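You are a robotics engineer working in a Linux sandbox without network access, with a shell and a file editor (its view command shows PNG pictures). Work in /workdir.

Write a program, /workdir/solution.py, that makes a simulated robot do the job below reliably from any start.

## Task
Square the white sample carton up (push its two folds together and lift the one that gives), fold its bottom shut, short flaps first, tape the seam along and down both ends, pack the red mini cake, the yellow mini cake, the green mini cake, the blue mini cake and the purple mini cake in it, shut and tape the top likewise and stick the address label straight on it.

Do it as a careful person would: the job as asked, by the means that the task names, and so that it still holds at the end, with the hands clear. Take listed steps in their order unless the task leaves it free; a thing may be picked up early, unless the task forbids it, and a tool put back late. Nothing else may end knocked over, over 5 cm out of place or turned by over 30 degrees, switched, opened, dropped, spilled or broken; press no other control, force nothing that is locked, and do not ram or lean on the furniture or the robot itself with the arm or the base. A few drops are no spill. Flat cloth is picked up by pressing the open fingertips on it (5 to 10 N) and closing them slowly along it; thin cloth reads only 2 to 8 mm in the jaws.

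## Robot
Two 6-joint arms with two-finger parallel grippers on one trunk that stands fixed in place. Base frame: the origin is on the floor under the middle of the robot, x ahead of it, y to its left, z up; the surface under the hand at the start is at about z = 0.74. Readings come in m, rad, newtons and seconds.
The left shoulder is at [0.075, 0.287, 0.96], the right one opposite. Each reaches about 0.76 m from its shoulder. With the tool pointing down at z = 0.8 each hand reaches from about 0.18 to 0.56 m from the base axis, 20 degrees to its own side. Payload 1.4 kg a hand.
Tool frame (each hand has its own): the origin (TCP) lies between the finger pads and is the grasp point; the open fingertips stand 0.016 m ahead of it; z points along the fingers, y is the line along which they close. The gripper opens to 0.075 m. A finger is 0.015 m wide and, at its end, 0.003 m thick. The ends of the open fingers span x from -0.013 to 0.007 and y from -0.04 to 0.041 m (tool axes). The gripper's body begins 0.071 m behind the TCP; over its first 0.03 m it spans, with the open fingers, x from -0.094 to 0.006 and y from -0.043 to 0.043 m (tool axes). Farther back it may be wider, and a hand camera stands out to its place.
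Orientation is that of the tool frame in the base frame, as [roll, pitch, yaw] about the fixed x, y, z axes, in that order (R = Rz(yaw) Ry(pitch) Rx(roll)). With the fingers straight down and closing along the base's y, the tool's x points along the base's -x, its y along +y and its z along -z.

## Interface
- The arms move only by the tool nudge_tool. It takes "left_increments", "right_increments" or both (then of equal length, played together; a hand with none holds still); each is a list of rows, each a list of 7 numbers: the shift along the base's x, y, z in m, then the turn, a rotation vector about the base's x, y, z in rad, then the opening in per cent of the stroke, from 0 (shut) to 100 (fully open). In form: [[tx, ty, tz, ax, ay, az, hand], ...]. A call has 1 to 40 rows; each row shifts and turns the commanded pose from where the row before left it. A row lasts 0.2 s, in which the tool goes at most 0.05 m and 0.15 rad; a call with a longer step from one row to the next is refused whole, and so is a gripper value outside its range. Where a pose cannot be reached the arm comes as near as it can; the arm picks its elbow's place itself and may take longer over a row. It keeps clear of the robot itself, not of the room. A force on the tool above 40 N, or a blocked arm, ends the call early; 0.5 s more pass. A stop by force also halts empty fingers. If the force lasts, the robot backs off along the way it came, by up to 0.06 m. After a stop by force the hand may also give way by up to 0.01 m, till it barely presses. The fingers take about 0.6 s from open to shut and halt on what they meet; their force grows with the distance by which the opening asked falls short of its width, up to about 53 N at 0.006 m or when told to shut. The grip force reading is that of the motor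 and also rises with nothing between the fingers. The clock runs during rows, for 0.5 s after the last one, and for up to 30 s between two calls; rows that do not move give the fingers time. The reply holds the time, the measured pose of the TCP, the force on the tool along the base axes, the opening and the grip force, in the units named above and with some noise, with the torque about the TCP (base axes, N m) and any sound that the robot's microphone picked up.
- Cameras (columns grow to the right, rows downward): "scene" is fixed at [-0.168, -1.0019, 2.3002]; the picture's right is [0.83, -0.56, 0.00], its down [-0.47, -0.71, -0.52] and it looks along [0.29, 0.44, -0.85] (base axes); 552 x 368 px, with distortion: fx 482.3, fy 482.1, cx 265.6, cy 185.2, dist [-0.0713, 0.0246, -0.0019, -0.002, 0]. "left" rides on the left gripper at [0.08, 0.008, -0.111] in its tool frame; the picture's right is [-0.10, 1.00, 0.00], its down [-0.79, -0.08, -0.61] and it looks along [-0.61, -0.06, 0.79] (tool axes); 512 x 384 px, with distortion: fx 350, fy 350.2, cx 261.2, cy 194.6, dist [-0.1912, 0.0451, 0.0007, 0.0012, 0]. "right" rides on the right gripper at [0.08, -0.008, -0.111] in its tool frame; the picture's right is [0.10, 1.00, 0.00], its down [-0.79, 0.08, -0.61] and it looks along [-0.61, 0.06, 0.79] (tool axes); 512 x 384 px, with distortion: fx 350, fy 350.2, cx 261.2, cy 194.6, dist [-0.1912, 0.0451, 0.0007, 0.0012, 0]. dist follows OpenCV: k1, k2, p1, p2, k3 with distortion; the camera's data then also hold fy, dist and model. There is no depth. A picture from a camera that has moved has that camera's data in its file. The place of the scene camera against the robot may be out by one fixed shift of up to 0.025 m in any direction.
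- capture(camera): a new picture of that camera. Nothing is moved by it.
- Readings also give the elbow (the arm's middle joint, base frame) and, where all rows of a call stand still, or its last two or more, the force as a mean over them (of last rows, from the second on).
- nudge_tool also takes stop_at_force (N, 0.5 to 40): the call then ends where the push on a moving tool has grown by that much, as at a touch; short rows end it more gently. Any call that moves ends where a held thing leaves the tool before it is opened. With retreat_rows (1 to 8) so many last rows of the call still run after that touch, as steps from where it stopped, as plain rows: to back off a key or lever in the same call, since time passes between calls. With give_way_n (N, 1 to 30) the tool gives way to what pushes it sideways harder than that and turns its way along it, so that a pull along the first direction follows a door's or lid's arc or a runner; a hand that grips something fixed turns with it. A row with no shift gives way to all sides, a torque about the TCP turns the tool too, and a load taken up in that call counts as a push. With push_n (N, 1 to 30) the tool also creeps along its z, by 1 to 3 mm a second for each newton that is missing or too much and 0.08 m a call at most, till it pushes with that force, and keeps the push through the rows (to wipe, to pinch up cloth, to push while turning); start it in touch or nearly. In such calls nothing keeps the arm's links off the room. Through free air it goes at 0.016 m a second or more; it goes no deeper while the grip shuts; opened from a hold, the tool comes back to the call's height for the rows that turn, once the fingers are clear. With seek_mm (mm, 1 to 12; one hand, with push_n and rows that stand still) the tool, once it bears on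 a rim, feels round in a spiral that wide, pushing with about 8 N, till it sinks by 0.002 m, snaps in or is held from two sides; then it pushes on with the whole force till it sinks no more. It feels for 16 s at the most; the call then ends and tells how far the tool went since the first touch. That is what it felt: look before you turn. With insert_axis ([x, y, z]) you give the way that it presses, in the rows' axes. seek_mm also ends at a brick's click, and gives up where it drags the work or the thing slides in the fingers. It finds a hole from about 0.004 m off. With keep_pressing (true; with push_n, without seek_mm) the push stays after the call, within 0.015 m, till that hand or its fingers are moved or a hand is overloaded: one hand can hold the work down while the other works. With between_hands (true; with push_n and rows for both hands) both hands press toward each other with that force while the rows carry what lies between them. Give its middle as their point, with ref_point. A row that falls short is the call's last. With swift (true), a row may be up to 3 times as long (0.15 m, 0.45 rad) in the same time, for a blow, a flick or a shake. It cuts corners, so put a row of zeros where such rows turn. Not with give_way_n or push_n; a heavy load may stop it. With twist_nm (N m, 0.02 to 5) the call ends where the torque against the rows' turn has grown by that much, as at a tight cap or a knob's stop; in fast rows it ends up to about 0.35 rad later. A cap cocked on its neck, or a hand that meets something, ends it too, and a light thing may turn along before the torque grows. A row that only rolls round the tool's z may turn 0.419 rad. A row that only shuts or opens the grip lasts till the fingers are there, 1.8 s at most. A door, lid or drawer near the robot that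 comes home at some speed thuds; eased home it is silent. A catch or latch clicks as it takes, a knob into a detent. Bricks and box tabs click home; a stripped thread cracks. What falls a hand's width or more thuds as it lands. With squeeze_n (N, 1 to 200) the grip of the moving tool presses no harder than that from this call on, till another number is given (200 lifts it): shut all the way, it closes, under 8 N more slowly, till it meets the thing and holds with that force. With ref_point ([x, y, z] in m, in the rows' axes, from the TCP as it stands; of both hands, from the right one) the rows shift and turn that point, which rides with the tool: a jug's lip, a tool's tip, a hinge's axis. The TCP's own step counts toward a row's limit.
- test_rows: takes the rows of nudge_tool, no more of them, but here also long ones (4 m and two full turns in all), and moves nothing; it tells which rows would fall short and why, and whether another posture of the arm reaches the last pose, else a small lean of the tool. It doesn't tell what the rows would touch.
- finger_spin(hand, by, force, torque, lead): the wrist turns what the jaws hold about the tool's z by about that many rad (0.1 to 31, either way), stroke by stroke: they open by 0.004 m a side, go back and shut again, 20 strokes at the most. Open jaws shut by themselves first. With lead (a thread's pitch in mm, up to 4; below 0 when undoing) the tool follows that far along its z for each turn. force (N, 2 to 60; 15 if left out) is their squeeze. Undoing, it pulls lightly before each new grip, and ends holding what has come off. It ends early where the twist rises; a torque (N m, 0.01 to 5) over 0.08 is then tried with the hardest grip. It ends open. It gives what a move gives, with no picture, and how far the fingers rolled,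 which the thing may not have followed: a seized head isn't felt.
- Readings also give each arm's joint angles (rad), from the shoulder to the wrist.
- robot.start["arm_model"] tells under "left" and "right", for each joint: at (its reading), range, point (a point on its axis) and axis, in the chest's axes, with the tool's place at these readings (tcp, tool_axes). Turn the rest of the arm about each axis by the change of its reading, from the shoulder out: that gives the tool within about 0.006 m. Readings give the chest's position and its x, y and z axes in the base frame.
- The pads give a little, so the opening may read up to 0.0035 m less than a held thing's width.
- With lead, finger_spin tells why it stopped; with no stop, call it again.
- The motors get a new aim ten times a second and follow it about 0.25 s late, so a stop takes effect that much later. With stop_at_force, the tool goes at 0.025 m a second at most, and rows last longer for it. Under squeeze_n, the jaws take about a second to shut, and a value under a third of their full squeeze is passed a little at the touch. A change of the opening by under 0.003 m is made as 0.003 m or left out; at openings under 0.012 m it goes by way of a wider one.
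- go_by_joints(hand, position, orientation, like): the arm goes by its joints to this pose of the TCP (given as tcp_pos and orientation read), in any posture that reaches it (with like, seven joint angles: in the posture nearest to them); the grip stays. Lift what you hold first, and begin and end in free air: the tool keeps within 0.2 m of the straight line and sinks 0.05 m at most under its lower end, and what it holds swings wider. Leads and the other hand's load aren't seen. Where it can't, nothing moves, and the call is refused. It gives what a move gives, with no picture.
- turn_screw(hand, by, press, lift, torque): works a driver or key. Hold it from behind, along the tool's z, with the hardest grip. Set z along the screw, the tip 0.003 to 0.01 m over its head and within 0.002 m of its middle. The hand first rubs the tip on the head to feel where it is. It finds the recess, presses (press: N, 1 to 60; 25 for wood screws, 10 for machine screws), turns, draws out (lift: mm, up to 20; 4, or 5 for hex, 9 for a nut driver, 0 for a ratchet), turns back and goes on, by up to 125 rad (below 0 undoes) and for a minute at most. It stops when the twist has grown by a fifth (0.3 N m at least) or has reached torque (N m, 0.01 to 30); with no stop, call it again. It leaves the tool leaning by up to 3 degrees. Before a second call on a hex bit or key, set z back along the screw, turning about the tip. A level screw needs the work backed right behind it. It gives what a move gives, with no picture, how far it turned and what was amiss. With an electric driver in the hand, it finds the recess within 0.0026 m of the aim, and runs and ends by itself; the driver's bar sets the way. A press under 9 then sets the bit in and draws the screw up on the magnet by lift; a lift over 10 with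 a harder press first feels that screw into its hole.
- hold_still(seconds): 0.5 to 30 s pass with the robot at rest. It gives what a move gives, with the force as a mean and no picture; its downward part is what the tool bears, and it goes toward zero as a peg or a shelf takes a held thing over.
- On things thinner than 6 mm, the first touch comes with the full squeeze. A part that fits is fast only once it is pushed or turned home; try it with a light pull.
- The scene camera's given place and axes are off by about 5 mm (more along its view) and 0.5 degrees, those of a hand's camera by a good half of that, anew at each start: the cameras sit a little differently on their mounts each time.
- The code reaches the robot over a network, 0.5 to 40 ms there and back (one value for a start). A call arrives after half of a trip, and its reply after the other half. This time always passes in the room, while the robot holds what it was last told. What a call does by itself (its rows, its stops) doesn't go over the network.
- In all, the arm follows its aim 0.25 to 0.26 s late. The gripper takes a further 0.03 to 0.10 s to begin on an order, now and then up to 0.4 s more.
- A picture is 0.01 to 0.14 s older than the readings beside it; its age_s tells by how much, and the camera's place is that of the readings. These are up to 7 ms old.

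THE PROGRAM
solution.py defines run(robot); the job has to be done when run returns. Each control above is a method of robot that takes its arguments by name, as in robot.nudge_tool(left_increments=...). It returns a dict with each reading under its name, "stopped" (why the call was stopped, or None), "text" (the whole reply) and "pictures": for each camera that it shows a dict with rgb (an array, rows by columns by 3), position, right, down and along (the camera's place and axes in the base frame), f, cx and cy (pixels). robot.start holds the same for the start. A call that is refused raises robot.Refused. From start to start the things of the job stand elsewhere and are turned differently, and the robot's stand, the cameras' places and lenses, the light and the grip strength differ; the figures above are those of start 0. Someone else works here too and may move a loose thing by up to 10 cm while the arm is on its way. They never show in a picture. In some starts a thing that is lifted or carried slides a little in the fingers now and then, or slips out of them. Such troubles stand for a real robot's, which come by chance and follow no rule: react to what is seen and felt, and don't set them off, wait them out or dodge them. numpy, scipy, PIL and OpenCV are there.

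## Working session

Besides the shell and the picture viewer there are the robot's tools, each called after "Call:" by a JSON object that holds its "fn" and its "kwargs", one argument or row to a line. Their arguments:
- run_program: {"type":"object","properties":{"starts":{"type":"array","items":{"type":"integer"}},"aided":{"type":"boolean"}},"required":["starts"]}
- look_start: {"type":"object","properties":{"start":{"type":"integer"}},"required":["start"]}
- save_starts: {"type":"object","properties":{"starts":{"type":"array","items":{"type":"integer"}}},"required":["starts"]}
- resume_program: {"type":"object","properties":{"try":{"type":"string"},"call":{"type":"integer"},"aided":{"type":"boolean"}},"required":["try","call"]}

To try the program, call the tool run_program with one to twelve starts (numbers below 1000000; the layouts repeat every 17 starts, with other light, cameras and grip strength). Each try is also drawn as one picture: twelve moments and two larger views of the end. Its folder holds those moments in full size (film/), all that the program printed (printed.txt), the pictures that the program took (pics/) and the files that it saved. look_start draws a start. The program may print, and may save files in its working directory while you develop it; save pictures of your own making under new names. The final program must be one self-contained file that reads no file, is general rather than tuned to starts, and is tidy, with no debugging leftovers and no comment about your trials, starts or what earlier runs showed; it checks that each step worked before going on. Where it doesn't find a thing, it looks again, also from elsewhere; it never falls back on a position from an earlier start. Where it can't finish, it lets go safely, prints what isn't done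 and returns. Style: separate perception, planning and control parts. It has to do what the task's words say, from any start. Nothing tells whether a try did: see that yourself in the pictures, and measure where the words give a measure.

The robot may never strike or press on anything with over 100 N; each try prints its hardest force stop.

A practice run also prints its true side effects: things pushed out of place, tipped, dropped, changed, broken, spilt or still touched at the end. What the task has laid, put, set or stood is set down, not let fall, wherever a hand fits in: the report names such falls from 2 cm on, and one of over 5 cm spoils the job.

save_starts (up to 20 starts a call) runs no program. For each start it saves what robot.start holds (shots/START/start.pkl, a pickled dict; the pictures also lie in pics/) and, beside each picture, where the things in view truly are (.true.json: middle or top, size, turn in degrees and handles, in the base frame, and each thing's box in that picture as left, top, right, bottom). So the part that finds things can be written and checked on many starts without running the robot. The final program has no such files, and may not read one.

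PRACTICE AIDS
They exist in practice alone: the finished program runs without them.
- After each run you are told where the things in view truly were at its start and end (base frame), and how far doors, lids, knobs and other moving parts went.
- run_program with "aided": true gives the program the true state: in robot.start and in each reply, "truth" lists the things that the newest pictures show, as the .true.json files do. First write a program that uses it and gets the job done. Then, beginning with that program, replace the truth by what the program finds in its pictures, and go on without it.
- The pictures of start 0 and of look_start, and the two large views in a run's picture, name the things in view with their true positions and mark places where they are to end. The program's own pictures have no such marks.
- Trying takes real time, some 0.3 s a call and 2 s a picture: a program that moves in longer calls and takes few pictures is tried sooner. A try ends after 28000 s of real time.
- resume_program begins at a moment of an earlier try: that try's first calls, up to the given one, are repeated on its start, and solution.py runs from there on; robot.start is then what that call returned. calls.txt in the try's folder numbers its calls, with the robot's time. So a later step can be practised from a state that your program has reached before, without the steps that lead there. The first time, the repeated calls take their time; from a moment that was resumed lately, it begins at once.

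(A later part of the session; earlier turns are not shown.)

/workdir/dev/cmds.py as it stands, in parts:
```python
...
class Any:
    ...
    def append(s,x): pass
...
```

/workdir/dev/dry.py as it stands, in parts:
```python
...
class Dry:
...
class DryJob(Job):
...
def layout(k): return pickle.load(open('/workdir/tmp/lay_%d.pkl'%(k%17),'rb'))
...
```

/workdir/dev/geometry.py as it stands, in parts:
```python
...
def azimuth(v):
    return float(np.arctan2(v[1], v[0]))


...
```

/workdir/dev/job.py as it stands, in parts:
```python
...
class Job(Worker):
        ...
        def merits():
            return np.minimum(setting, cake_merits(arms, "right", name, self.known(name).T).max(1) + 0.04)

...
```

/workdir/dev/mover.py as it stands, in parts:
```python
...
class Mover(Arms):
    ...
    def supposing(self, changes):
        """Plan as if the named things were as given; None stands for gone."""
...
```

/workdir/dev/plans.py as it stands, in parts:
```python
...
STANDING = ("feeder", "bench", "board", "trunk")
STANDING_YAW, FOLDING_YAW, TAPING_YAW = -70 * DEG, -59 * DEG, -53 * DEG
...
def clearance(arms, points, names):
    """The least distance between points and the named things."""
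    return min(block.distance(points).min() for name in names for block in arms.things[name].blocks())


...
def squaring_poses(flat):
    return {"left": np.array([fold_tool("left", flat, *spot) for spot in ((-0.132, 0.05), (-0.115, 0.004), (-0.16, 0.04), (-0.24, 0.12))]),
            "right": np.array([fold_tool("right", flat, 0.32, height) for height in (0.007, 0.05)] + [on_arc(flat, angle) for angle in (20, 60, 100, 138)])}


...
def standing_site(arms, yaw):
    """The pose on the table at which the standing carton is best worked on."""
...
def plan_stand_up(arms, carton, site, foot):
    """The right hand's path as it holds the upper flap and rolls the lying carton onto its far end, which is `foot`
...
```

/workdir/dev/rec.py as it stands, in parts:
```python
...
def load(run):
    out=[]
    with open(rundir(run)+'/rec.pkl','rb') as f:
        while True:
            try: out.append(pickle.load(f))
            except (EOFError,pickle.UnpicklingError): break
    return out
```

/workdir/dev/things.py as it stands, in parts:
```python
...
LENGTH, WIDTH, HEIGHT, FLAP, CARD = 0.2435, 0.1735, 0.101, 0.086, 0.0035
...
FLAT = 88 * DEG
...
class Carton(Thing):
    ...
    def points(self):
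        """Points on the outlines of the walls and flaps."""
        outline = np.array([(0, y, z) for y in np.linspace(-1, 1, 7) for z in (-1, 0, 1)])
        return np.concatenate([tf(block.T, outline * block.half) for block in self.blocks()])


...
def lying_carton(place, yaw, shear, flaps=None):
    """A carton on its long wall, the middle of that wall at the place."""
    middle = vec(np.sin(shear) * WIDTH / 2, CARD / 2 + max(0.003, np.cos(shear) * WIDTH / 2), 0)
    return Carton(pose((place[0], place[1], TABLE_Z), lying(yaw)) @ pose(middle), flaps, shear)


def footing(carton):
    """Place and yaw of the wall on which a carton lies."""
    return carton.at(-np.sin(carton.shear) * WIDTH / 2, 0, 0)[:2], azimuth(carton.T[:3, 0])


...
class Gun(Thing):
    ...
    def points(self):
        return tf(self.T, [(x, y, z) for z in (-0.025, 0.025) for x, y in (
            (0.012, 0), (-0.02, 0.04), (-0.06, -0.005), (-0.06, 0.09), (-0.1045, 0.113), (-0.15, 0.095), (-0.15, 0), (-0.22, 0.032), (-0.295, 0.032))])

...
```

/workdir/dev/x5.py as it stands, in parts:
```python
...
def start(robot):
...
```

```bash
cd /workdir/dev; cat mover.py planning.py; cat dryall.py
```

```text
from search import *


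PARK = {"left": vec(-0.5, -0.3, 1.7, 1.3, 1.57, 0), "right": vec(-0.7, -0.3, 1.7, 1.3, 1.57, 0)}
NOTHING = np.zeros((0, 4))


class Mover(Arms):
    """Arms that find their own way among the known things."""

    def __init__(self, robot):
        super().__init__(robot)
        self.things = {"table": TABLE, "trunk": TRUNK}
        self.held = {hand: NOTHING for hand in SIDE}

    def blocks(self, without=()):
        return [block for name, thing in self.things.items() if name not in without for block in thing.blocks()]

    @contextlib.contextmanager
    def supposing(self, changes):
        """Plan as if the named things were as given; None stands for gone."""
        known = self.things
        self.things = {name: thing for name, thing in {**known, **changes}.items() if thing}
        try:
            yield
        finally:
            self.things = known

    def shape(self, hand, opening=None):
        return np.vstack([hand_balls(hand, self.goal[hand].opening if opening is None else opening), self.held[hand]])

    def posture(self, hand):
        return self.model[hand].joints_for(self.aimed(hand))

    def spheres(self, hand, poses, opening=None):
        return arm_balls(self.model[hand], self.model[hand].rough_joints(np.asarray(poses)), self.shape(hand, opening))

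    def body(self, hand):
        """Spheres round the arm as it stands, without its load."""
        return arm_balls(self.model[hand], self.joints(hand), hand_balls(hand, self.goal[hand].opening))

    def commanded_spheres(self, hand, steps, opening):
        return arm_balls(self.model[hand], [self.command_joints(hand, step) for step in steps], hand_balls(hand, opening))

    def room(self, hand, opening=None, without=(), alone=False):
        other = OTHER[hand]
        return Room(self.model[hand], self.shape(hand, opening), self.blocks(without), None if alone else self.spheres(other, self.aimed(other)))

    def merits(self, hand, poses, opening=None, without=(), touched=(), alone=True, ends=2):
        """How roomy each pose is: the least of joint margin (rad) and clearance (dm).
        The fingers' ends count for nothing, and the hand may come close to the touched blocks."""
        poses = np.asarray(poses)
        postures = self.model[hand].rough_joints(poses.reshape(-1, 4, 4))
        merits = joint_margin(postures)
        reached = merits > -0.05
        if reached.any():
            room = self.room(hand, opening, without, alone)
            room.in_hand = room.in_hand[ends:]
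            room_merits = 10 * room.clearance(postures[reached])
            if touched:
                room_merits = np.minimum(room_merits, 0.05 + 20 * gaps(*arm_balls(room.model, postures[reached], room.in_hand), touched))
            merits[reached] = np.minimum(merits[reached], room_merits)
        return merits.reshape(poses.shape[:-2])

    def way(self, hand, target, opening):
        q = self.model[hand].joints_for(self.within_reach(hand, target)) if np.ndim(target) == 2 else target
        if joint_margin(q) < -0.1:
            raise Failure("a pose is beyond the reach of the %s arm" % hand)
        shunned = self.blocks(set(self.things) - {"carton"})
        return self.room(hand, max(self.goal[hand].opening, opening)).route(self.posture(hand), q, shunned)

    def travel(self, targets, opening=None, **options):
        """Move hands to postures or poses, round whatever is in the way; both at once where they stay well apart."""
        opening = {hand: self.goal[hand].opening if opening is None else opening[hand] if isinstance(opening, dict) else opening for hand in targets}
        waiting = list(targets)
        while waiting:
            routes = {hand: route for hand in waiting for route in [self.way(hand, targets[hand], opening[hand])] if route}
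            if not routes:
                stuck = OTHER[waiting[0]]
                if len(waiting) < 2 or norm(self.posture(stuck) - PARK[stuck]) < 0.01:
                    raise Failure("the %s arm has no free way" % waiting[0])
                self.travel({stuck: PARK[stuck]})
                continue
            if len(routes) == 2:
                a, b = (arm_balls(self.model[hand], self.postures_along(hand, routes[hand]), self.shape(hand, STROKE)) for hand in SIDE)
                if min(gaps_between((a[0][i], a[1]), (b[0][j], b[1])).min() for i, j in (np.s_[5:, :-5], np.s_[:, :], np.s_[:-5, 5:])) < 0.03:
                    del routes["left"]
            stop = self.swing(routes, opening, **options)
            if stop:
                raise Failure("an arm was stopped on its way: %s" % stop)
            waiting = [hand for hand in waiting if hand not in routes]
        for hand in self.adrift & set(targets):
            with contextlib.suppress(self.robot.Refused):
                self.jump(hand, inverse(hand, self.aim[hand]), self.goal[hand])

    def take(self, hand, spheres, mass=0.0, centre=(0, 0, 0)):
        """From now on the hand carries these spheres and this mass, given in the tool frame."""
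        self.held[hand], self.model[hand].load = spheres, (mass, np.asarray(centre, float))

    def let_go(self, hand, opening):
        """Open the hand where it is, with no push left in the arm that would throw it down."""
        self.take(hand, NOTHING)
        self.play({hand: [Step(raised(self.where(hand), 0.002), opening=opening)] * 3})
from survey import *


# =====================================================================================
# Planning: clearances and paths
# =====================================================================================
def balls(a, b, radius, count):
    """A row of spheres (x, y, z, radius) from a to b."""
    return np.c_[np.linspace(a, b, count), np.full(count, radius)]


def hand_balls(hand, opening):
    """Spheres that cover the gripper and its camera in the tool frame; the first four are the fingers' ends."""
    half = opening / 2
    fingers = [(x, side * (half + y), z, r) for x, y, z, r in (
        (-0.002, 0, 0.011, 0.005), (-0.004, 0, -0.004, 0.009), (-0.009, 0.001, -0.024, 0.014), (-0.008, 0.007, -0.052, 0.015),
        (-0.035, 0.007, -0.052, 0.015), (-0.06, 0.007, -0.066, 0.013)) for side in (-1, 1)]
    body = [(x, y, -0.088, 0.02) for x in (-0.012, -0.044, -0.076) for y in (-0.027, 0, 0.027)]
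    camera = vec(0.08, 0.008 * SIDE[hand], -0.115)
    return np.vstack([fingers, body, balls((-0.044, 0, -0.125), (-0.044, 0, -0.18), 0.038, 3),
                      balls((0, 0, -0.112), camera, 0.008, 5)[:-1], np.r_[camera, 0.018]])


def turns(axis, angles):
    """Rotations about a coordinate axis by many angles."""
    i, j = (axis + 1) % 3, (axis + 2) % 3
    R = np.zeros((len(angles), 3, 3))
    R[:, axis, axis] = 1
    R[:, i, i] = R[:, j, j] = np.cos(angles)
    R[:, j, i] = np.sin(angles)
    R[:, i, j] = -R[:, j, i]
    return R


def arm_balls(model, postures, in_hand):
    """Centres (posture, sphere, xyz) and radii of the spheres of a hand and of its arm."""
    s, q = -SIDE[model.hand], np.atleast_2d(postures) + model.zeros
    R = turns(2, s * q[:, 0])
    shoulder = arm_base(model.hand) + 0.02 * R[:, :, 0]
    R = R @ turns(1, q[:, 1])
    elbow = shoulder + 0.264 * R[:, :, 2]
    R = R @ turns(1, q[:, 2] - PI / 2)
    heel, knuckle = elbow + 0.06 * R[:, :, 2] + 0.06 * R[:, :, 0], elbow + R @ vec(0.245, 0, 0.06)
    R = R @ turns(1, q[:, 3])
    wrist = knuckle + 0.074 * R[:, :, 0]
    motor = wrist + 0.066 * R[:, :, 2]
    R = R @ turns(2, -s * (q[:, 4] - PI / 2)) @ turns(0, s * q[:, 5]) @ TOOL_AXES
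    tool = wrist[:, None] + (in_hand[:, :3] + WRIST_TO_TCP) @ R.transpose(0, 2, 1)
    links = ([motor, (motor + knuckle) / 2] + list(np.linspace(knuckle, heel, 5)) + list(np.linspace(elbow, shoulder, 5)[:3]))
    radii = [0.04, 0.036] + [0.042] * 5 + [0.048] * 3
    return tf(model.base, np.concatenate([tool, np.stack(links, 1)], 1)), np.r_[in_hand[:, 3], radii]


@functools.lru_cache(None)
def box_edges(*half):
    pieces = []
    for axis, a, b in itertools.product(range(3), (-1, 1), (-1, 1)):
        marks = [np.roll([place, a, b], axis) * half for place in np.linspace(-1, 1, round(half[axis] / 0.014) + 1)]
        pieces += zip(marks, marks[1:])
    return np.array(pieces)


class Block:
    """A box-shaped solid, given by its range along each axis of a frame."""

    def __init__(self, T, x, y, z, colour=None):
        self.T, self.colour = T @ pose((sum(x) / 2, sum(y) / 2, sum(z) / 2)), colour
        self.half = np.abs([x[1] - x[0], y[1] - y[0], z[1] - z[0]]) / 2

    def local(self, points):
        return (points - self.T[:3, 3]) @ self.T[:3, :3]

    def outside(self, local):
        return np.abs(local) - self.half

    def distance(self, points):
        outside = self.outside(self.local(points))
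        return np.sqrt((np.maximum(outside, 0) ** 2).sum(-1)) + np.minimum(outside.max(-1), 0)

    def crossings(self, eye, rays):
        middle, half = -eye[:, None] / rays, self.half[:, None] / np.abs(rays)
        return (middle - half).max(0), (middle + half).min(0)

    def hit(self, eye, rays):
        """After how many of its lengths each ray from the eye meets the solid."""
        first, last = self.crossings(self.local(eye), self.T[:3, :3].T @ rays.T + 1e-12)
        return np.where((first < last) & (first > 0), first, np.inf)

    def edges(self):
        """Pieces of the edges, by (piece, end, xyz)."""
        return tf(self.T, box_edges(*self.half.round(5)))


class Drum(Block):
    """A cylinder about the z axis of a frame."""

    def __init__(self, T, radius, z, colour=None):
        super().__init__(T, (-radius, radius), (-radius, radius), z, colour)

    def outside(self, local):
        return np.stack([np.hypot(local[..., 0], local[..., 1]), np.abs(local[..., 2])], -1) - self.half[1:]

    def crossings(self, eye, rays):
        first, last = super().crossings(eye, rays)
        square = rays[0] ** 2 + rays[1] ** 2
        middle = -eye[:2] @ rays[:2] / square
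        half = np.sqrt(np.maximum(middle ** 2 + (self.half[0] ** 2 - eye[:2] @ eye[:2]) / square, 0))
        return np.maximum(first, middle - half), np.minimum(last, middle + half)

    def edges(self):
        rim = np.array([[heading(k * PI / 7), heading((k + 1) * PI / 7)] for k in range(14)])
        return tf(self.T, np.concatenate([rim + EZ, rim - EZ]) * self.half)


class Solid(list):
    """Blocks that stand fixed."""

    def blocks(self):
        return self


TABLE = Solid([Block(np.eye(4), (-2, 2), (-2, 2), (0, TABLE_Z))])
TRUNK = Solid([Block(np.eye(4), (-0.3, 0.163), (-0.44, 0.44), (0.7, 0.863)), Block(np.eye(4), (-0.1, 0.04), (-0.055, 0.055), (0.8, 2))])


def gaps(centres, radii, blocks):
    """For each posture, the least distance between its spheres and the blocks."""
    return np.min([(block.distance(centres) - radii).min(-1) for block in blocks], 0)


def gaps_between(a, b):
    """For each posture, the least distance between two sets of spheres."""
    (A, ra), (B, rb) = a, b
    square = (A ** 2).sum(-1)[:, :, None] + (B ** 2).sum(-1)[:, None] - 2 * A @ B.transpose(0, 2, 1)
    return (np.sqrt(np.maximum(square, 0)) - ra[:, None] - rb).min((1, 2))


class Room:
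    """Judges the postures of one arm among the obstacles and beside the other arm."""

    def __init__(self, model, in_hand, blocks, other=None):
        self.model, self.in_hand, self.blocks, self.other = model, in_hand, blocks, other

    def clearance(self, postures):
        centres, radii = own = arm_balls(self.model, postures, self.in_hand)
        column = np.tile(arm_base(self.model.hand) - vec(0, 0.07)[:, None] * EZ, (len(centres), 1, 1))
        root = np.concatenate([centres[:, -3:], column], 1), vec(0.06, 0.06, 0.06, 0.074, 0.055)
        count = len(self.in_hand)
        gap = np.min([gaps(*own, self.blocks), gaps_between((centres[:, :count], radii[:count]), root), wrist_reach(postures) - 0.08], 0)
        return gap if self.other is None else np.minimum(gap, gaps_between(own, self.other))

    def route(self, start, goal, shunned):
        """Postures that lead from start to goal, if possible well wide of the robot itself and of the shunned blocks; or None."""
        def own(postures):
            return arm_balls(self.model, postures, self.in_hand)

        rules = [(self.clearance, 0.025, 0.04), (Room(self.model, self.in_hand, TRUNK).clearance, 0.045, 0.06),
                 (lambda q: gaps_between(own(q), self.other), 0.05, 0.08)]
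        rules += [(lambda q: gaps(*own(q), shunned), 0.05, 0.1)] * bool(shunned)
        return find_route(start, goal, rules, 80) or find_route(start, goal, rules[:1], 600)


def find_route(start, goal, rules, tries):
    """Postures that lead from start to goal by straight joint moves, or None.
    Each rule has a measure of clearance, how much of it is wanted, and how fast (m/rad) it has to grow from the ends on."""
    ends = np.array([start, goal])
    spares = [measure(ends) - 0.003 for measure, _, _ in rules]

    def free(a, b):
        q = np.linspace(a, b, int(np.abs(b - a).max() / 0.04) + 2)
        from_ends = np.abs(q[:, None] - ends).max(-1)
        return all((measure(q) >= np.minimum(wanted, (spare + growth * from_ends).min(1))).all()
                   for (measure, wanted, growth), spare in zip(rules, spares))

    if free(start, goal):
        return [goal]
    random = np.random.default_rng(0)
    trees = [[start]], [[goal]]
    for k in range(tries):
        centre = start + (goal - start) * random.random() + vec(0, -0.25, -0.1, 0, 0, 0)
        target = np.clip(centre + random.normal(0, min(0.8, 0.2 + k / 200), 6), JOINT_LOW + 0.08, JOINT_HIGH - 0.08)
        target[2] = max(target[2], 0.7)
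        reached = []
        for tree in trees:
            path = min(tree, key=lambda path: norm(path[-1] - target))
            for part in (1, 0.4):
                q = path[-1] + (target - path[-1]) * part
                if free(path[-1], q):
                    tree.append(path + [q])
                    reached += [tree[-1]] * (part == 1)
                    break
        if len(reached) == 2:
            path = reached[0] + reached[1][-2::-1]
            for _ in range(3):
                path = [q for a, b in zip(path, path[1:]) for q in (a, (a + b) / 2)] + [goal]
                short, k = [start], 0
                while k < len(path) - 1:
                    k = next(j for j in range(len(path) - 1, k, -1) if j == k + 1 or free(path[k], path[j]))
                    short.append(path[k])
                path = short
            return path[1:]
    return None
"""python dryall.py [until] [layouts...]: dry runs on the recorded surveys"""
from dry import *
if __name__=='__main__':
    until=sys.argv[1] if sys.argv[1]!='-' else None
    for k in list(map(int,sys.argv[2:])) or range(17):
        L=layout(k); g=L['gun']; p,y=footing(L['carton'])
        job,out,t=dry(L,until,float(os.environ.get('NOISE',0)),k+int(os.environ.get('SEED',0)),False)
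        print(k,'gun',tf(g.T,g.MIDDLE)[:2].round(2),round(azimuth(g.T[:3,0])/DEG),'carton',p.round(2),round(y/DEG),'%.0fs'%t,' | '.join(out),flush=True)
```

```bash
cd /workdir/dev; cat control.py; sed -n 178,215p job.py
```

```text
from views import *


# =====================================================================================
# Control: moving the arms
# =====================================================================================
STROKE = 0.075
TIP = vec(0, 0, 0.016)
STIFFNESS = vec(80, 80, 80, 10, 10, 10)
LEANS = np.array([expm(unit(axis) * angle * DEG) for angle in (3, 6, 10, 15, 22) for axis in itertools.product((0, -1, 1), repeat=3) if any(axis)])


class Step:
    """A true pose of the tool, the force that it is to exert there at one of its points, and its opening."""

    def __init__(self, T, force=(0, 0, 0), at=TIP, opening=None, torque=(0, 0, 0)):
        self.T, self.at, self.opening = T, at, opening
        self.wrench = np.r_[force, cross(T[:3, :3] @ at, force) + torque]

    def shifted(self, shift):
        step = Step(shifted(self.T, shift), at=self.at, opening=self.opening)
        step.wrench = self.wrench
        return step

    def toward(self, other, part):
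        step = Step(moved(self.T, difference(self.T, other.T) * part), opening=self.opening + (other.opening - self.opening) * part)
        step.wrench = self.wrench + (other.wrench - self.wrench) * part
        return step


def poses_at(points, attitudes, held=TIP):
    """Poses by (point, attitude) that bring a point of the tool to each of the points."""
    T = np.tile(np.eye(4), (len(points), len(attitudes), 1, 1))
    T[..., :3, :3], T[..., :3, 3] = attitudes, np.asarray(points)[:, None] - attitudes @ held
    return T


def jacobian(hand, q):
    T, places, axes = chain(hand, q)
    return np.c_[np.cross(axes, T[:3, 3] - places), axes].T


class Arms:
    """Both arms, moved in true coordinates through their calibrated models."""

    def __init__(self, robot):
        self.robot = robot
        self.reading = robot.start
        self.model = {hand: ArmModel(hand) for hand in SIDE}
        self.aim, self.goal, self.bias = {}, {}, {hand: np.zeros(3) for hand in SIDE}
        self.adrift = set()
        for hand in SIDE:
            self.stay(hand, STROKE)

    def stay(self, hand, opening=None):
        """Take the place where the hand has got to as its aim."""
        self.aim[hand] = self.read_pose(hand)
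        self.goal[hand] = Step(self.where(hand), opening=self.goal[hand].opening if opening is None else opening)

    def adopt(self, models):
        self.model = models
        for hand in SIDE:
            self.goal[hand].T = models[hand].true_pose(inverse(hand, self.aim[hand]))

    def joints(self, hand):
        return np.delete(np.array(self.reading[hand + "_joint angles"], float), 2)

    def read_pose(self, hand):
        return pose(self.reading[hand + "_tcp_pos"], Rotation.from_euler("xyz", self.reading[hand + "_orientation"]).as_matrix())

    def where(self, hand):
        """The true pose of the tool."""
        return self.model[hand].true_pose(self.joints(hand))

    def aimed(self, hand):
        return self.goal[hand].T

    def width(self, hand):
        return self.reading[hand + "_grip_width"]

    def look(self, hand):
        return View(self.robot.capture(camera=hand)["pictures"][hand], hand, self.joints(hand), self.model[hand])

    def within_reach(self, hand, T, at=TIP):
        """The pose, or if that is beyond reach, the one least turned about a point of the tool that is not."""
        if self.model[hand].margin(T) > -0.01:
            return T
        poses = poses_at([tf(T, at)], LEANS @ T[:3, :3], at)[0]
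        return poses[np.argmax(np.minimum(self.model[hand].margin(poses), 0))]

    def command_joints(self, hand, step):
        q = self.model[hand].joints_for(step.T)
        if min((q - JOINT_LOW).min(), (JOINT_HIGH - q).min()) < -0.12:
            raise Failure("a pose is beyond the reach of the %s arm" % hand)
        mass, centre = self.model[hand].load
        q = q + jacobian(hand, q).T @ (step.wrench + Step(step.T, 9.81 * mass * EZ, centre).wrench) / STIFFNESS
        return np.clip(q, JOINT_LOW + 0.002, JOINT_HIGH - 0.002)

    def command_for(self, hand, step):
        return forward(hand, self.command_joints(hand, step))

    def commands_for(self, steps):
        """Pairs (commanded pose, step) for each hand, with more of them where a row would be too long."""
        commands = {hand: [(self.aim[hand], None)] for hand in steps}
        for row in zip(*steps.values()):
            changes = [difference(commands[hand][-1][0], self.command_for(hand, step)) for hand, step in zip(steps, row)]
            parts = 1 + int(max(max(norm(d[:3]) / 0.049, norm(d[3:]) / 0.148) for d in changes))
            for hand, step, d in zip(steps, row, changes):
                commands[hand] += [(moved(commands[hand][-1][0], d * (k + 1) / parts), step) for k in range(parts)]
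        return {hand: pairs[1:] for hand, pairs in commands.items()}

    def was_stopped(self, reply):
        """Take in the reply to a move. A stop makes both hands stay where they are."""
        self.reading = reply
        for hand in SIDE if reply["stopped"] else ():
            self.stay(hand)
            self.adrift.add(hand)
        return reply["stopped"]

    def play(self, steps, **options):
        """Send equally long lists of steps, one per hand. Returns why the motion was cut short, or None."""
        commands = self.commands_for(steps)
        for first in range(0, max(map(len, commands.values())), 40):
            arguments = dict(options)
            for hand in steps:
                rows = arguments[hand + "_increments"] = []
                for T, step in commands[hand][first:first + 40]:
                    rows.append(difference(self.aim[hand], T).tolist() + [100 * min(1, max(0, step.opening / STROKE))])
                    self.aim[hand], self.goal[hand] = T, step
            if self.was_stopped(self.robot.nudge_tool(**arguments)):
                return self.reading["stopped"]
            short = re.search(r"out of reach[^\n]*?row (\d+)[^\n]*", self.reading["text"])
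            if short:
                self.adrift.update(steps)
                for hand in steps:
                    self.aim[hand], self.goal[hand] = commands[hand][first + int(short[1]) - 1]
                return short[0]
        return None

    def follow(self, paths, speed=0.12, turn=0.5, rest=0, **options):
        """Lead each hand through its poses or steps, all hands in step, at up to speed (m/s) and turn (rad/s)."""
        count = max(map(len, paths.values()))
        paths = {hand: [self.goal[hand]] + [s if isinstance(s, Step) else Step(s) for s in list(path) + [path[-1]] * (count - len(path))]
                 for hand, path in paths.items()}
        seconds = np.full(count, 1e-6)
        for hand, path in paths.items():
            for k, (a, b) in enumerate(zip(path, path[1:])):
                b.T, b.opening = self.within_reach(hand, b.T, b.at), a.opening if b.opening is None else b.opening
                d, sent = difference(a.T, b.T), difference(self.command_for(hand, a), self.command_for(hand, b))
                seconds[k] = max(seconds[k], norm(d[:3]) / speed, norm(d[3:]) / turn, norm(sent[:3]) / 0.21, norm(sent[3:]) / 0.64,
                                 norm(b.wrench[:3] - a.wrench[:3]) / 15, abs(b.opening - a.opening) / 0.125)
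        clock = np.r_[0, np.cumsum(seconds)]
        rows = int(np.ceil(clock[-1] / 0.2))
        places = np.interp(np.r_[np.arange(1, rows + 1) / rows, [1] * rest] * clock[-1], clock, np.arange(count + 1))
        return self.play({hand: [path[k].toward(path[k + 1], place - k) for place in places for k in [min(int(place), count - 1)]]
                          for hand, path in paths.items()}, **options)

    def go(self, hand, *path, **options):
        return self.follow({hand: path}, **options)

    def postures_along(self, hand, postures, count=40):
        """Evenly spaced postures from the present one through the given ones."""
        postures = [self.model[hand].joints_for(self.aimed(hand))] + list(postures)
        knots = np.r_[0, np.cumsum([np.abs(b - a).max() + 1e-9 for a, b in zip(postures, postures[1:])])]
        return np.array([np.interp(np.linspace(0, knots[-1], count + 1)[1:], knots, joint) for joint in np.transpose(postures)]).T

    def swing(self, routes, opening=None, speed=0.21, turn=0.64):
        """Move by the joints through lists of postures, both hands at once."""
        paths = {}
        for hand, postures in routes.items():
            along, self.bias[hand] = self.postures_along(hand, postures), np.zeros(3)
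            start, end = self.goal[hand].opening, (opening or {}).get(hand, self.goal[hand].opening)
            paths[hand] = [Step(self.model[hand].true_pose(q), opening=width) for q, width in zip(along, np.linspace(start, end, len(along)))]
        return self.follow(paths, speed, turn)

    def jump(self, hand, q, goal=None):
        """A quick move through free air to joint readings. After it the commanded pose is known for sure."""
        T = forward(hand, q)
        reply = self.robot.go_by_joints(hand=hand, position=T[:3, 3].tolist(), like=np.insert(q, 2, 0).tolist(),
                                        orientation=Rotation.from_matrix(T[:3, :3]).as_euler("xyz").tolist())
        self.aim[hand], self.goal[hand] = T, goal or Step(self.model[hand].true_pose(q), opening=self.goal[hand].opening)
        self.adrift.discard(hand)
        return self.was_stopped(reply)

    def heard(self, sound):
        return sound in str(self.reading.get("heard"))

    def grip(self, hand, opening, rows=3, **options):
        step = self.goal[hand].toward(self.goal[hand], 0)
        step.opening = opening
        return self.play({hand: [step] * rows}, **options)

    def rest(self, seconds=0.5):
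        self.reading = self.robot.hold_still(seconds=seconds)

    def settle(self, targets, tolerance=0.0015, tries=3):
        """Make up for the joints' friction till the tools truly stand at their targets."""
        for _ in range(tries):
            errors = {hand: difference(self.where(hand), T) for hand, T in targets.items()}
            off = {hand: d for hand, d in errors.items() if norm(d[:3]) > tolerance or norm(d[3:]) > 10 * tolerance}
            if not off:
                break
            self.follow({hand: [moved(self.aimed(hand), 0.8 * d)] for hand, d in off.items()})

    def track(self, legs, free=np.eye(3), gain=0.6, meanwhile=None, sliding=False, **options):
        """Follow legs of steps, one leg a call, and make up along the free directions for where the tools fall short.
        Another hand may take plain steps meanwhile. If sliding, what is between the fingers may leave them."""
        for leg in legs:
            for hand in leg:
                self.bias[hand] = self.bias[hand] @ np.transpose(free) @ free
            paths = {**{hand: [step.shifted(self.bias[hand]) for step in steps] for hand, steps in leg.items()}, **(meanwhile or {})}
            stop = self.follow(paths, **options)
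            if sliding and "left the tool" in str(stop):
                stop = self.follow(paths, **options)
            if stop:
                raise Failure("an arm was stopped: %s" % stop)
            for hand, steps in leg.items():
                short = tf(steps[-1].T, steps[-1].at) - tf(self.where(hand), steps[-1].at)
                self.bias[hand] = np.clip(self.bias[hand] + gain * (short @ np.transpose(free)) @ free, -0.03, 0.03)
    def spread(self):
        """Slide the open carton to its site and bend its long flaps outward, clear of the short ones."""
        arms, site = self.arms, standing_site(self.arms, FOLDING_YAW)
        if self.carton.gapes and stands_at(self.carton, site, 0.025, 5 * DEG):
            return
        paths, merit, spread = plan_spread(arms, self.carton, site, -46 * DEG)
        if merit < 0:
            self.slide_to(site)
            paths, merit, spread = plan_spread(arms, self.carton, site, -46 * DEG)
        require(merit, "spread the long flaps")
        self.pinch(paths)
        self.move({hand: [Step(T, -EZ) for T in path[2:5]] for hand, path in paths.items()}, speed=0.06)
        arms.rest(4)
        self.move({hand: [path[3], Step(path[3], opening=PINCH_OPENING)] for hand, path in paths.items()}, speed=0.08)
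        self.move({hand: [path[5]] for hand, path in paths.items()})
        flaps = self.see_carton(spread).flaps
        confirm(max(flaps[key] for key in LONG_FLAPS) < -4 * DEG, "the long flaps do not stay spread")

    def fold(self, hand, pinch, roll, press, holding=None):
        """Bend a flap and keep the fingertip on it. The other hand, if it is holding a flap down, leaves when this one takes over."""
        arms = self.arms
        self.pinch({hand: pinch})
        self.go(hand, *roll[:3], speed=0.07)
        if holding:
            self.leave_flap(OTHER[hand], holding)
            self.park(OTHER[hand])
        for steps, speed in ((roll[3:], 0.07), (press[:2], 0.018), (press[2:] + press[-1:], 0.07)):
            arms.track([{hand: [step]} for step in steps], EZ[None], speed=speed)

    def leave_flap(self, hand, steps):
        self.go(hand, steps[-2].T, raised(steps[2].T, 0.01), raised(steps[2].T, 0.06), speed=0.08)

    def fold_alone(self, hand, key, last, seconds):
        arms, carton = self.arms, self.carton
        plan = plan_fold(arms, hand, carton, key, last)
        self.park(OTHER[hand])
        self.fold(hand, *plan)
        arms.rest(seconds)
```

```bash
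cd /workdir/dev; cat things.py; cat > /tmp/x.py <<'E'
from dry import *
import plans
L=layout(0)
d=Dry(pickle.load(open('/workdir/shots/3/start.pkl','rb'))); job=DryJob(d); job.things.update(L); arms=job.arms
for n in ('feeder','board','gun','carton'): print(n, L[n].T[:3,3].round(3), round(azimuth(L[n].T[:3,0])/DEG))
movable=[name for name in arms.things if name not in (*STANDING, "table")]
stand=standing_site(arms, STANDING_YAW); print('stand',stand[:2,3])
with arms.supposing(dict.fromkeys(movable)):
  for yaw in (-110,-100,-90,-80,-70):
    print('yaw',yaw)
    for x in np.arange(0.35,0.46,0.02):
        row=[]
        for y in np.arange(-0.29,-0.18,0.02):
            there=lying_carton(vec(x,y),yaw*DEG,FLAT)
            sw=np.concatenate([lying_carton(*footing(there), s * DEG).points() for s in (88,45, 0,-16,-32, -48)])
            c=10*clearance(arms,sw,STANDING)
            m=[arms.merits(h,p,0,("table",)).min() for h,p in squaring_poses(there).items()]
            su=plan_stand_up(arms, lying_carton(vec(x,y), yaw*DEG, 0), stand, HEIGHT / 2 + FLAP)[2] if min(c,*m)>-.06 else -.99
            row.append('%3d %3d %3d %3d'%tuple(np.clip(np.round(100*vec(c,*m,su)),-99,99)))
        print('%.2f'%x,' | '.join(row))
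E
./py /tmp/x.py
```

```text
from planning import *


# =====================================================================================
# The things of the job
# =====================================================================================
LENGTH, WIDTH, HEIGHT, FLAP, CARD = 0.2435, 0.1735, 0.101, 0.086, 0.0035
SHORT_HEIGHT = HEIGHT - 2 * CARD
END, TOP, FLOOR = (LENGTH + CARD) / 2, (HEIGHT + CARD) / 2, (CARD - SHORT_HEIGHT) / 2
LEFT_FLAP, RIGHT_FLAP, NEAR_FLAP, FAR_FLAP = (1, 0, -1), (1, 0, 1), (1, 1, -1), (1, 1, 1)
LONG_FLAPS, SHORT_FLAPS = (NEAR_FLAP, FAR_FLAP), (LEFT_FLAP, RIGHT_FLAP)
FLAT = 88 * DEG


class Thing:
    """Something on the table. Its blocks keep the arms away; its solids say how it looks.
    SIZE is its extent about its MIDDLE, and TURN how far it has to be turned either way to look for it."""
    MIDDLE, SIZE, TURN = vec(0, 0, 0), 0.1, PI

    def __init__(self, T):
        self.T = T

    @property
    def middle(self):
        return tf(self.T, self.MIDDLE)

    def at(self, x, y, z):
        return tf(self.T, (x, y, z))

    def moved_to(self, T):
        twin = copy.copy(self)
        twin.T = T
        return twin


class Carton(Thing):
    """The carton's frame lies in its middle, x along the seam and z through the end that is being worked on.
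    Flaps are named (end, axis, side); their angles count inward from the wall. Shear is what it lacks of being square."""
    SIZE, TURN = 0.25, 80 * DEG

    def __init__(self, T, flaps=None, shear=0.0):
        super().__init__(T)
        self.shear = shear
        self.flaps = dict(flaps or {(end, axis, side): 0.0 for end in (1, -1) for axis in (0, 1) for side in (1, -1)})

    def folded(self, flaps):
        return Carton(self.T, {**self.flaps, **flaps}, self.shear)

    def closed(self, angle=PI / 2):
        """The carton with level short flaps and the long ones at the angle."""
        return self.folded({key: angle if key in LONG_FLAPS else PI / 2 for key in LONG_FLAPS + SHORT_FLAPS})

    def sheared(self, shear):
        """The carton with another shear; a lying one keeps the wall under it in place."""
        return lying_carton(*footing(self), shear, self.flaps) if self.lies else Carton(self.T, self.flaps, shear)

    @property
    def lies(self):
        return abs(self.T[2, 2]) < 0.5

    @property
    def shut(self):
        return min(self.flaps[key] for key in LONG_FLAPS) > 75 * DEG

    @property
    def gapes(self):
        """Whether the opening is square and the long flaps lean well away from it."""
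        return max(self.flaps[key] for key in LONG_FLAPS) < -12 * DEG and abs(self.shear) < 5 * DEG

    @property
    def gap(self):
        """Where the free edges of the long flaps stand, across the seam."""
        return [key[2] * (WIDTH / 2 - FLAP * np.sin(self.flaps[key])) for key in LONG_FLAPS]

    @property
    def traps_short_flaps(self):
        return min(self.flaps[key] for key in SHORT_FLAPS) > 68 * DEG and self.flaps[FAR_FLAP] > 28 * DEG

    def other_end(self):
        """The same carton with its frame turned to the other end."""
        flaps = {(-end, axis, -side if axis else side): angle for (end, axis, side), angle in self.flaps.items()}
        return Carton(self.T @ pose(R=rx(PI)), flaps, -self.shear)

    def hinge(self, end, axis, side):
        """Frame on a flap's crease: x outward, z along the wall toward the flap."""
        skew = rz(-self.shear)
        if axis:
            middle, outward = skew[:, 1] * WIDTH / 2 * side + end * HEIGHT / 2 * EZ, side * EY
        else:
            middle, outward = EX * LENGTH / 2 * side + end * SHORT_HEIGHT / 2 * EZ, side * skew[:, 0]
        return self.T @ pose(middle, frame(end * EZ, x=outward))

    def flap(self, key, angle=None):
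        """The crease's frame, turned inward with its flap."""
        return self.hinge(*key) @ pose(R=ry(-(self.flaps[key] if angle is None else angle)))

    def blocks(self, without=(), without_walls=(), trim=0.0):
        blocks = []
        for key in self.flaps:
            half, height = (WIDTH, LENGTH)[key[1]] / 2 - trim, (SHORT_HEIGHT, HEIGHT)[key[1]]
            if key[0] == 1 and key not in without_walls:
                blocks.append(Block(self.hinge(*key), (-CARD / 2, CARD / 2), (-half, half), (-height, 0), "white"))
            if key not in without:
                blocks.append(Block(self.flap(key), (-CARD / 2, CARD / 2), (2 * trim - half, half - 2 * trim), (trim, FLAP), "white"))
        return blocks

    def solids(self):
        return self.blocks(trim=0.002)

    def points(self):
        """Points on the outlines of the walls and flaps."""
        outline = np.array([(0, y, z) for y in np.linspace(-1, 1, 7) for z in (-1, 0, 1)])
        return np.concatenate([tf(block.T, outline * block.half) for block in self.blocks()])


def on_table(place, yaw=0.0, height=0.0):
    return pose((place[0], place[1], TABLE_Z + height), rz(yaw))


def lying(yaw):
    """Axes of a carton that lies on a long wall with its working end toward the robot."""
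    return rz(yaw) @ rx(PI / 2)


def lying_carton(place, yaw, shear, flaps=None):
    """A carton on its long wall, the middle of that wall at the place."""
    middle = vec(np.sin(shear) * WIDTH / 2, CARD / 2 + max(0.003, np.cos(shear) * WIDTH / 2), 0)
    return Carton(pose((place[0], place[1], TABLE_Z), lying(yaw)) @ pose(middle), flaps, shear)


def footing(carton):
    """Place and yaw of the wall on which a carton lies."""
    return carton.at(-np.sin(carton.shear) * WIDTH / 2, 0, 0)[:2], azimuth(carton.T[:3, 0])


def ready_to_pack(site):
    """A carton that stands on its shut bottom with its long flaps spread."""
    return Carton(site @ pose(TOP * EZ, rx(PI))).closed().other_end().folded({key: -25 * DEG for key in LONG_FLAPS})


class Gun(Thing):
    """The tape gun's frame lies in its roller, x from the handle to the roller, y toward the roll and z along the roller."""
    MASS, CENTRE, MIDDLE = 0.42, vec(-0.125, 0.045, 0), vec(-0.1415, 0.0505, 0)
    AXLE, ROLLER, HALF_WIDTH, SIZE, THICKNESS = vec(-0.1045, 0.059, 0), 0.012, 0.029, 0.16, 0.012
    BALLS = np.vstack([balls((0, 0, -0.015), (0, 0, 0.015), 0.015, 2), balls((-0.03, 0.012, 0), (-0.055, 0.015, 0), 0.027, 2),
                       [np.r_[vec(-0.1045, 0.059, 0) + 0.031 * heading(a), 0.029] for a in np.arange(8) * PI / 4],
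                       balls((-0.15, 0.005, -0.011), (-0.15, 0.09, -0.011), 0.018, 3), balls((-0.17, 0.032, 0), (-0.283, 0.032, 0), 0.017, 5)])

    @classmethod
    def lying_at(cls, place, yaw):
        return cls(on_table(place, yaw, cls.HALF_WIDTH) @ pose(-cls.MIDDLE))

    def points(self):
        return tf(self.T, [(x, y, z) for z in (-0.025, 0.025) for x, y in (
            (0.012, 0), (-0.02, 0.04), (-0.06, -0.005), (-0.06, 0.09), (-0.1045, 0.113), (-0.15, 0.095), (-0.15, 0), (-0.22, 0.032), (-0.295, 0.032))])

    def blocks(self):
        return [Block(self.T, (-0.158, -0.05), (0.0, 0.113), (-0.029, 0.029)), Block(self.T, (-0.06, 0.012), (-0.012, 0.04), (-0.029, 0.029)),
                Block(self.T, (-0.295, -0.15), (0.021, 0.043), (-0.029, 0.017))]

    def solids(self):
        axle = self.T @ pose(self.AXLE)
        return [Block(self.T, (-0.293, -0.166), (0.023, 0.043), (-0.016, 0.016), "red"),
                Drum(axle, 0.036, (0.02, 0.0235), "red"), Drum(axle, 0.054, (-0.025, 0.023), "brown")]


class GunNose(Gun):
    """The front of the gun as it shows from below: the tape on its way from the roll to the roller."""
    MIDDLE, SIZE = vec(-0.04, 0.01, 0), 0.065

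    def solids(self):
        tape = (-0.022, 0.026)
        return [Block(self.T, (-0.007, 0.013), (-0.015, 0.005), tape, "brown"), Drum(self.T @ pose(self.AXLE), 0.054, tape, "brown"),
                Block(self.T @ pose(R=rz(28 * DEG)), (-0.012, -0.011), (-0.006, 0.09), tape, "brown")]


class Cake(Thing):
    """A mini cake; its frame lies in the middle of its base."""
    RADIUS, HEIGHT, MIDDLE, SIZE, TURN = 0.0275, 0.04, vec(0, 0, 0.02), 0.06, 0
    MASS, CENTRE, THICKNESS = 0.015, MIDDLE, 0.03
    BALLS = np.array([np.r_[0.009 * heading(a)[:2], 0.02, 0.02] for a in np.arange(4) * PI / 2])

    def __init__(self, T, colour):
        super().__init__(T)
        self.colour = colour

    def blocks(self):
        return [Drum(self.T, self.RADIUS, (0, self.HEIGHT))]

    def solids(self):
        return [Drum(self.T, 0.0255, (0.026, 0.037), self.colour), Drum(self.T, 0.008, (0.03, 0.0372), self.colour),
                Drum(self.T, 0.0272, (0.009, 0.027), "white")]


class Feeder(Thing):
    """The label feeder; its frame lies in the middle of the label, x from the free end inward."""
    LABEL, OVERHANG, HEIGHT, MIDDLE = vec(0.114, 0.076), 0.025, 0.075, vec(0.02, 0, -0.02)

    def blocks(self):
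        return [Block(self.T, (-0.033, 0.087), (-0.06, 0.06), (-self.HEIGHT, 0)), self.solids()[1]]

    def solids(self):
        return [Block(self.T, (-0.026, 0.081), (-0.058, 0.058), (-self.HEIGHT, -0.001), "black"),
                Block(self.T, (-0.057, 0.057), (-0.038, 0.038), (-0.0005, 0), "white")]


class Bench(Thing):
    """The table top; its frame lies on the near edge, x inward."""

    def inside(self, points):
        """How far points lie behind the near edge."""
        return tf(inv(self.T), points)[..., 0]

    def blocks(self):
        return [Block(self.T, (0.68, 1), (-1, 1), (0, 0.2))]


class Board(Thing):
    """The board with the instructions; its frame lies in the middle of its foot, x away from the robot."""

    def blocks(self):
        return [Block(self.T @ pose(R=ry(12 * DEG)), (0, 0.2), (-0.23, 0.23), (-0.1, 0.33))]


def carried(T, spheres):
    return np.c_[tf(T, spheres[:, :3]), spheres[:, 3]]


def separation(a, b):
    """How far apart two places of a thing are, with turns counted in."""
    return norm(a.middle - b.middle) + 0.1 * norm(difference(a.T, b.T)[3:])


def stands_at(thing, site, distance, angle):
    off = difference(thing.T, site)
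    return norm(off[:2]) < distance and abs(off[5]) < angle
feeder [ 0.554 -0.038  0.815] -23
board [ 0.614 -0.433  0.74 ] -4
gun [ 0.548 -0.687  0.769] 4
carton [ 0.327 -0.311  0.745] -110
stand [ 0.43 -0.22]
yaw -110
0.35  -4 -41  27 -99 | -14 -35  31 -99 | -15  -1  35 -99 | -19  -6  39 -99 | -28 -16  42 -99 | -29 -14  45 -99
0.37   7 -48  27 -99 |   5 -42  31 -99 |   1 -36  35 -99 |  -8 -17  39 -99 | -15 -17  42 -99 | -20 -17  46 -99
0.39  22 -56  25 -99 |   5 -50  30 -99 |   4 -44  34 -99 | -12 -39  38 -99 | -15 -35  42 -99 | -28 -33  46 -99
0.41  14 -66  24 -99 |   4 -58  29 -99 |  -2 -52  33 -99 | -15 -47  37 -99 | -17 -44  41 -99 | -35 -42  45 -99
0.43   9 -80  22 -99 |   4 -70  27 -99 |  -7 -60  31 -99 | -15 -57  36 -99 | -23 -54  40 -99 | -35 -51  44 -99
0.45   4 -95  19 -99 |   3 -85  24 -99 | -15 -76  29 -99 | -15 -70  34 -99 | -31 -65  38 -99 | -35 -61  42 -99
yaw -100
0.35  19  25  14 -10 |   4  23  21  -2 |   3  16  25   0 |  -8   8  29 -99 |  -5  13  33   2 |  -4  19  36  -2
0.37  12  12   9  -3 |   4   5  19  11 |  -5   3  23  17 | -15 -11  27 -99 | -21  -5  31 -99 | -19   2  35 -99
0.39   5 -35   3 -99 |   4  -8  14 -99 | -12 -15  21 -99 | -15 -17  25 -99 | -28 -17  30 -99 | -34 -15  34 -99
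0.41   4 -42  -8 -99 |  -2 -36   7 -99 | -15 -17  17 -99 | -18 -17  23 -99 | -35 -17  27 -99 | -35 -17  31 -99
0.43   4 -50 -36 -99 | -10 -44  -3 -99 | -15 -38  11 -99 | -26 -33  19 -99 | -35 -18  24 -99 | -35 -17  29 -99
0.45   4 -58 -42 -99 |  -8 -52 -35 -99 | -15 -47   1 -99 | -24 -41  13 -99 | -35 -37  20 -99 | -35  -5  25 -99
yaw -90
0.35  17  48 -34 -99 |  12  46  -4 -10 |   8  41   8 -10 |  12  42  16  -9 |   6  44  21  -2 |  12  49  25  -3
0.37   4  36 -40 -99 |   2  28 -33 -99 |   0  21  -1  -5 |  -2  23  10  -1 |  -2  25  18   1 |  -1  32  23   5
0.39   4  18 -46 -99 |  -6  13 -39 -99 | -15   1 -33 -99 | -15   4   1 -99 | -17   9  11 -99 | -17  15  19 -99
0.41   4   2 -53 -99 | -14  -5 -46 -99 | -15 -14 -39 -99 | -31 -14 -33 -99 | -26  -6   1 -99 | -30   1  12 -99
0.43  -3  -7 -60 -99 | -15 -17 -53 -99 | -20 -17 -46 -99 | -35 -17 -40 -99 | -35 -17 -34 -99 | -35 -16   0 -99
0.45 -11 -38 -72 -99 | -15  -6 -61 -99 | -28 -17 -54 -99 | -35 -17 -47 -99 | -35 -17 -41 -99 | -35 -17 -36 -99
yaw -80
0.35   9  53 -53 -99 |   9  53 -46 -99 |   9  53 -39 -99 |   9  53 -33 -99 |   9  53  -4 -17 |   9  53   6  -6
0.37  25  56 -60 -99 |  23  57 -53 -99 |  18  55 -47 -99 |  17  53 -41 -99 |  16  54 -35 -99 |  11  56  -7 -99
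0.39  12  46 -72 -99 |   6  37 -61 -99 |   6  35 -54 -99 |   0  34 -48 -99 |   2  37 -42 -99 |  -3  40 -37 -99
0.41  -1  29 -86 -99 |  -1  18 -74 -99 |  -9  15 -63 -99 | -13  15 -56 -99 | -13  21 -50 -99 | -16  25 -45 -99
0.43  -9   9 -99 -99 | -15   2 -88 -99 | -24  -4 -77 -99 | -23   0 -67 -99 | -28   5 -59 -99 | -24  11 -53 -99
0.45 -28  -9 -99 -99 | -27  -7 -99 -99 | -35 -17 -92 -99 | -34 -14 -82 -99 | -31  -8 -72 -99 | -31  -1 -63 -99
yaw -70
0.35 -16  21 -77 -99 | -16  21 -67 -99 | -16  21 -58 -99 | -16  21 -53 -99 | -16  21 -47 -99 | -16  21 -42 -99
0.37  -5  38 -92 -99 |  -5  38 -81 -99 |  -5  38 -71 -99 |  -5  38 -61 -99 |  -5  38 -56 -99 |  -5  38 -51 -99
0.39  -9  57 -99 -99 |  -8  57 -96 -99 |  -7  57 -86 -99 |  -5  57 -76 -99 |  -4  57 -67 -99 |  -2  57 -60 -99
0.41 -29  56 -99 -99 | -28  52 -99 -99 | -26  47 -99 -99 | -25  45 -92 -99 | -23  44 -83 -99 | -22  48 -74 -99
0.43 -48  40 -99 -99 | -47  32 -99 -99 | -46  28 -99 -99 | -44  27 -99 -99 | -43  28 -99 -99 | -41  33 -90 -99
0.45 -68  24 -99 -99 | -67  13 -99 -99 | -65  12 -99 -99 | -64  10 -99 -99 | -62  15 -99 -99 | -61  20 -99 -99
```

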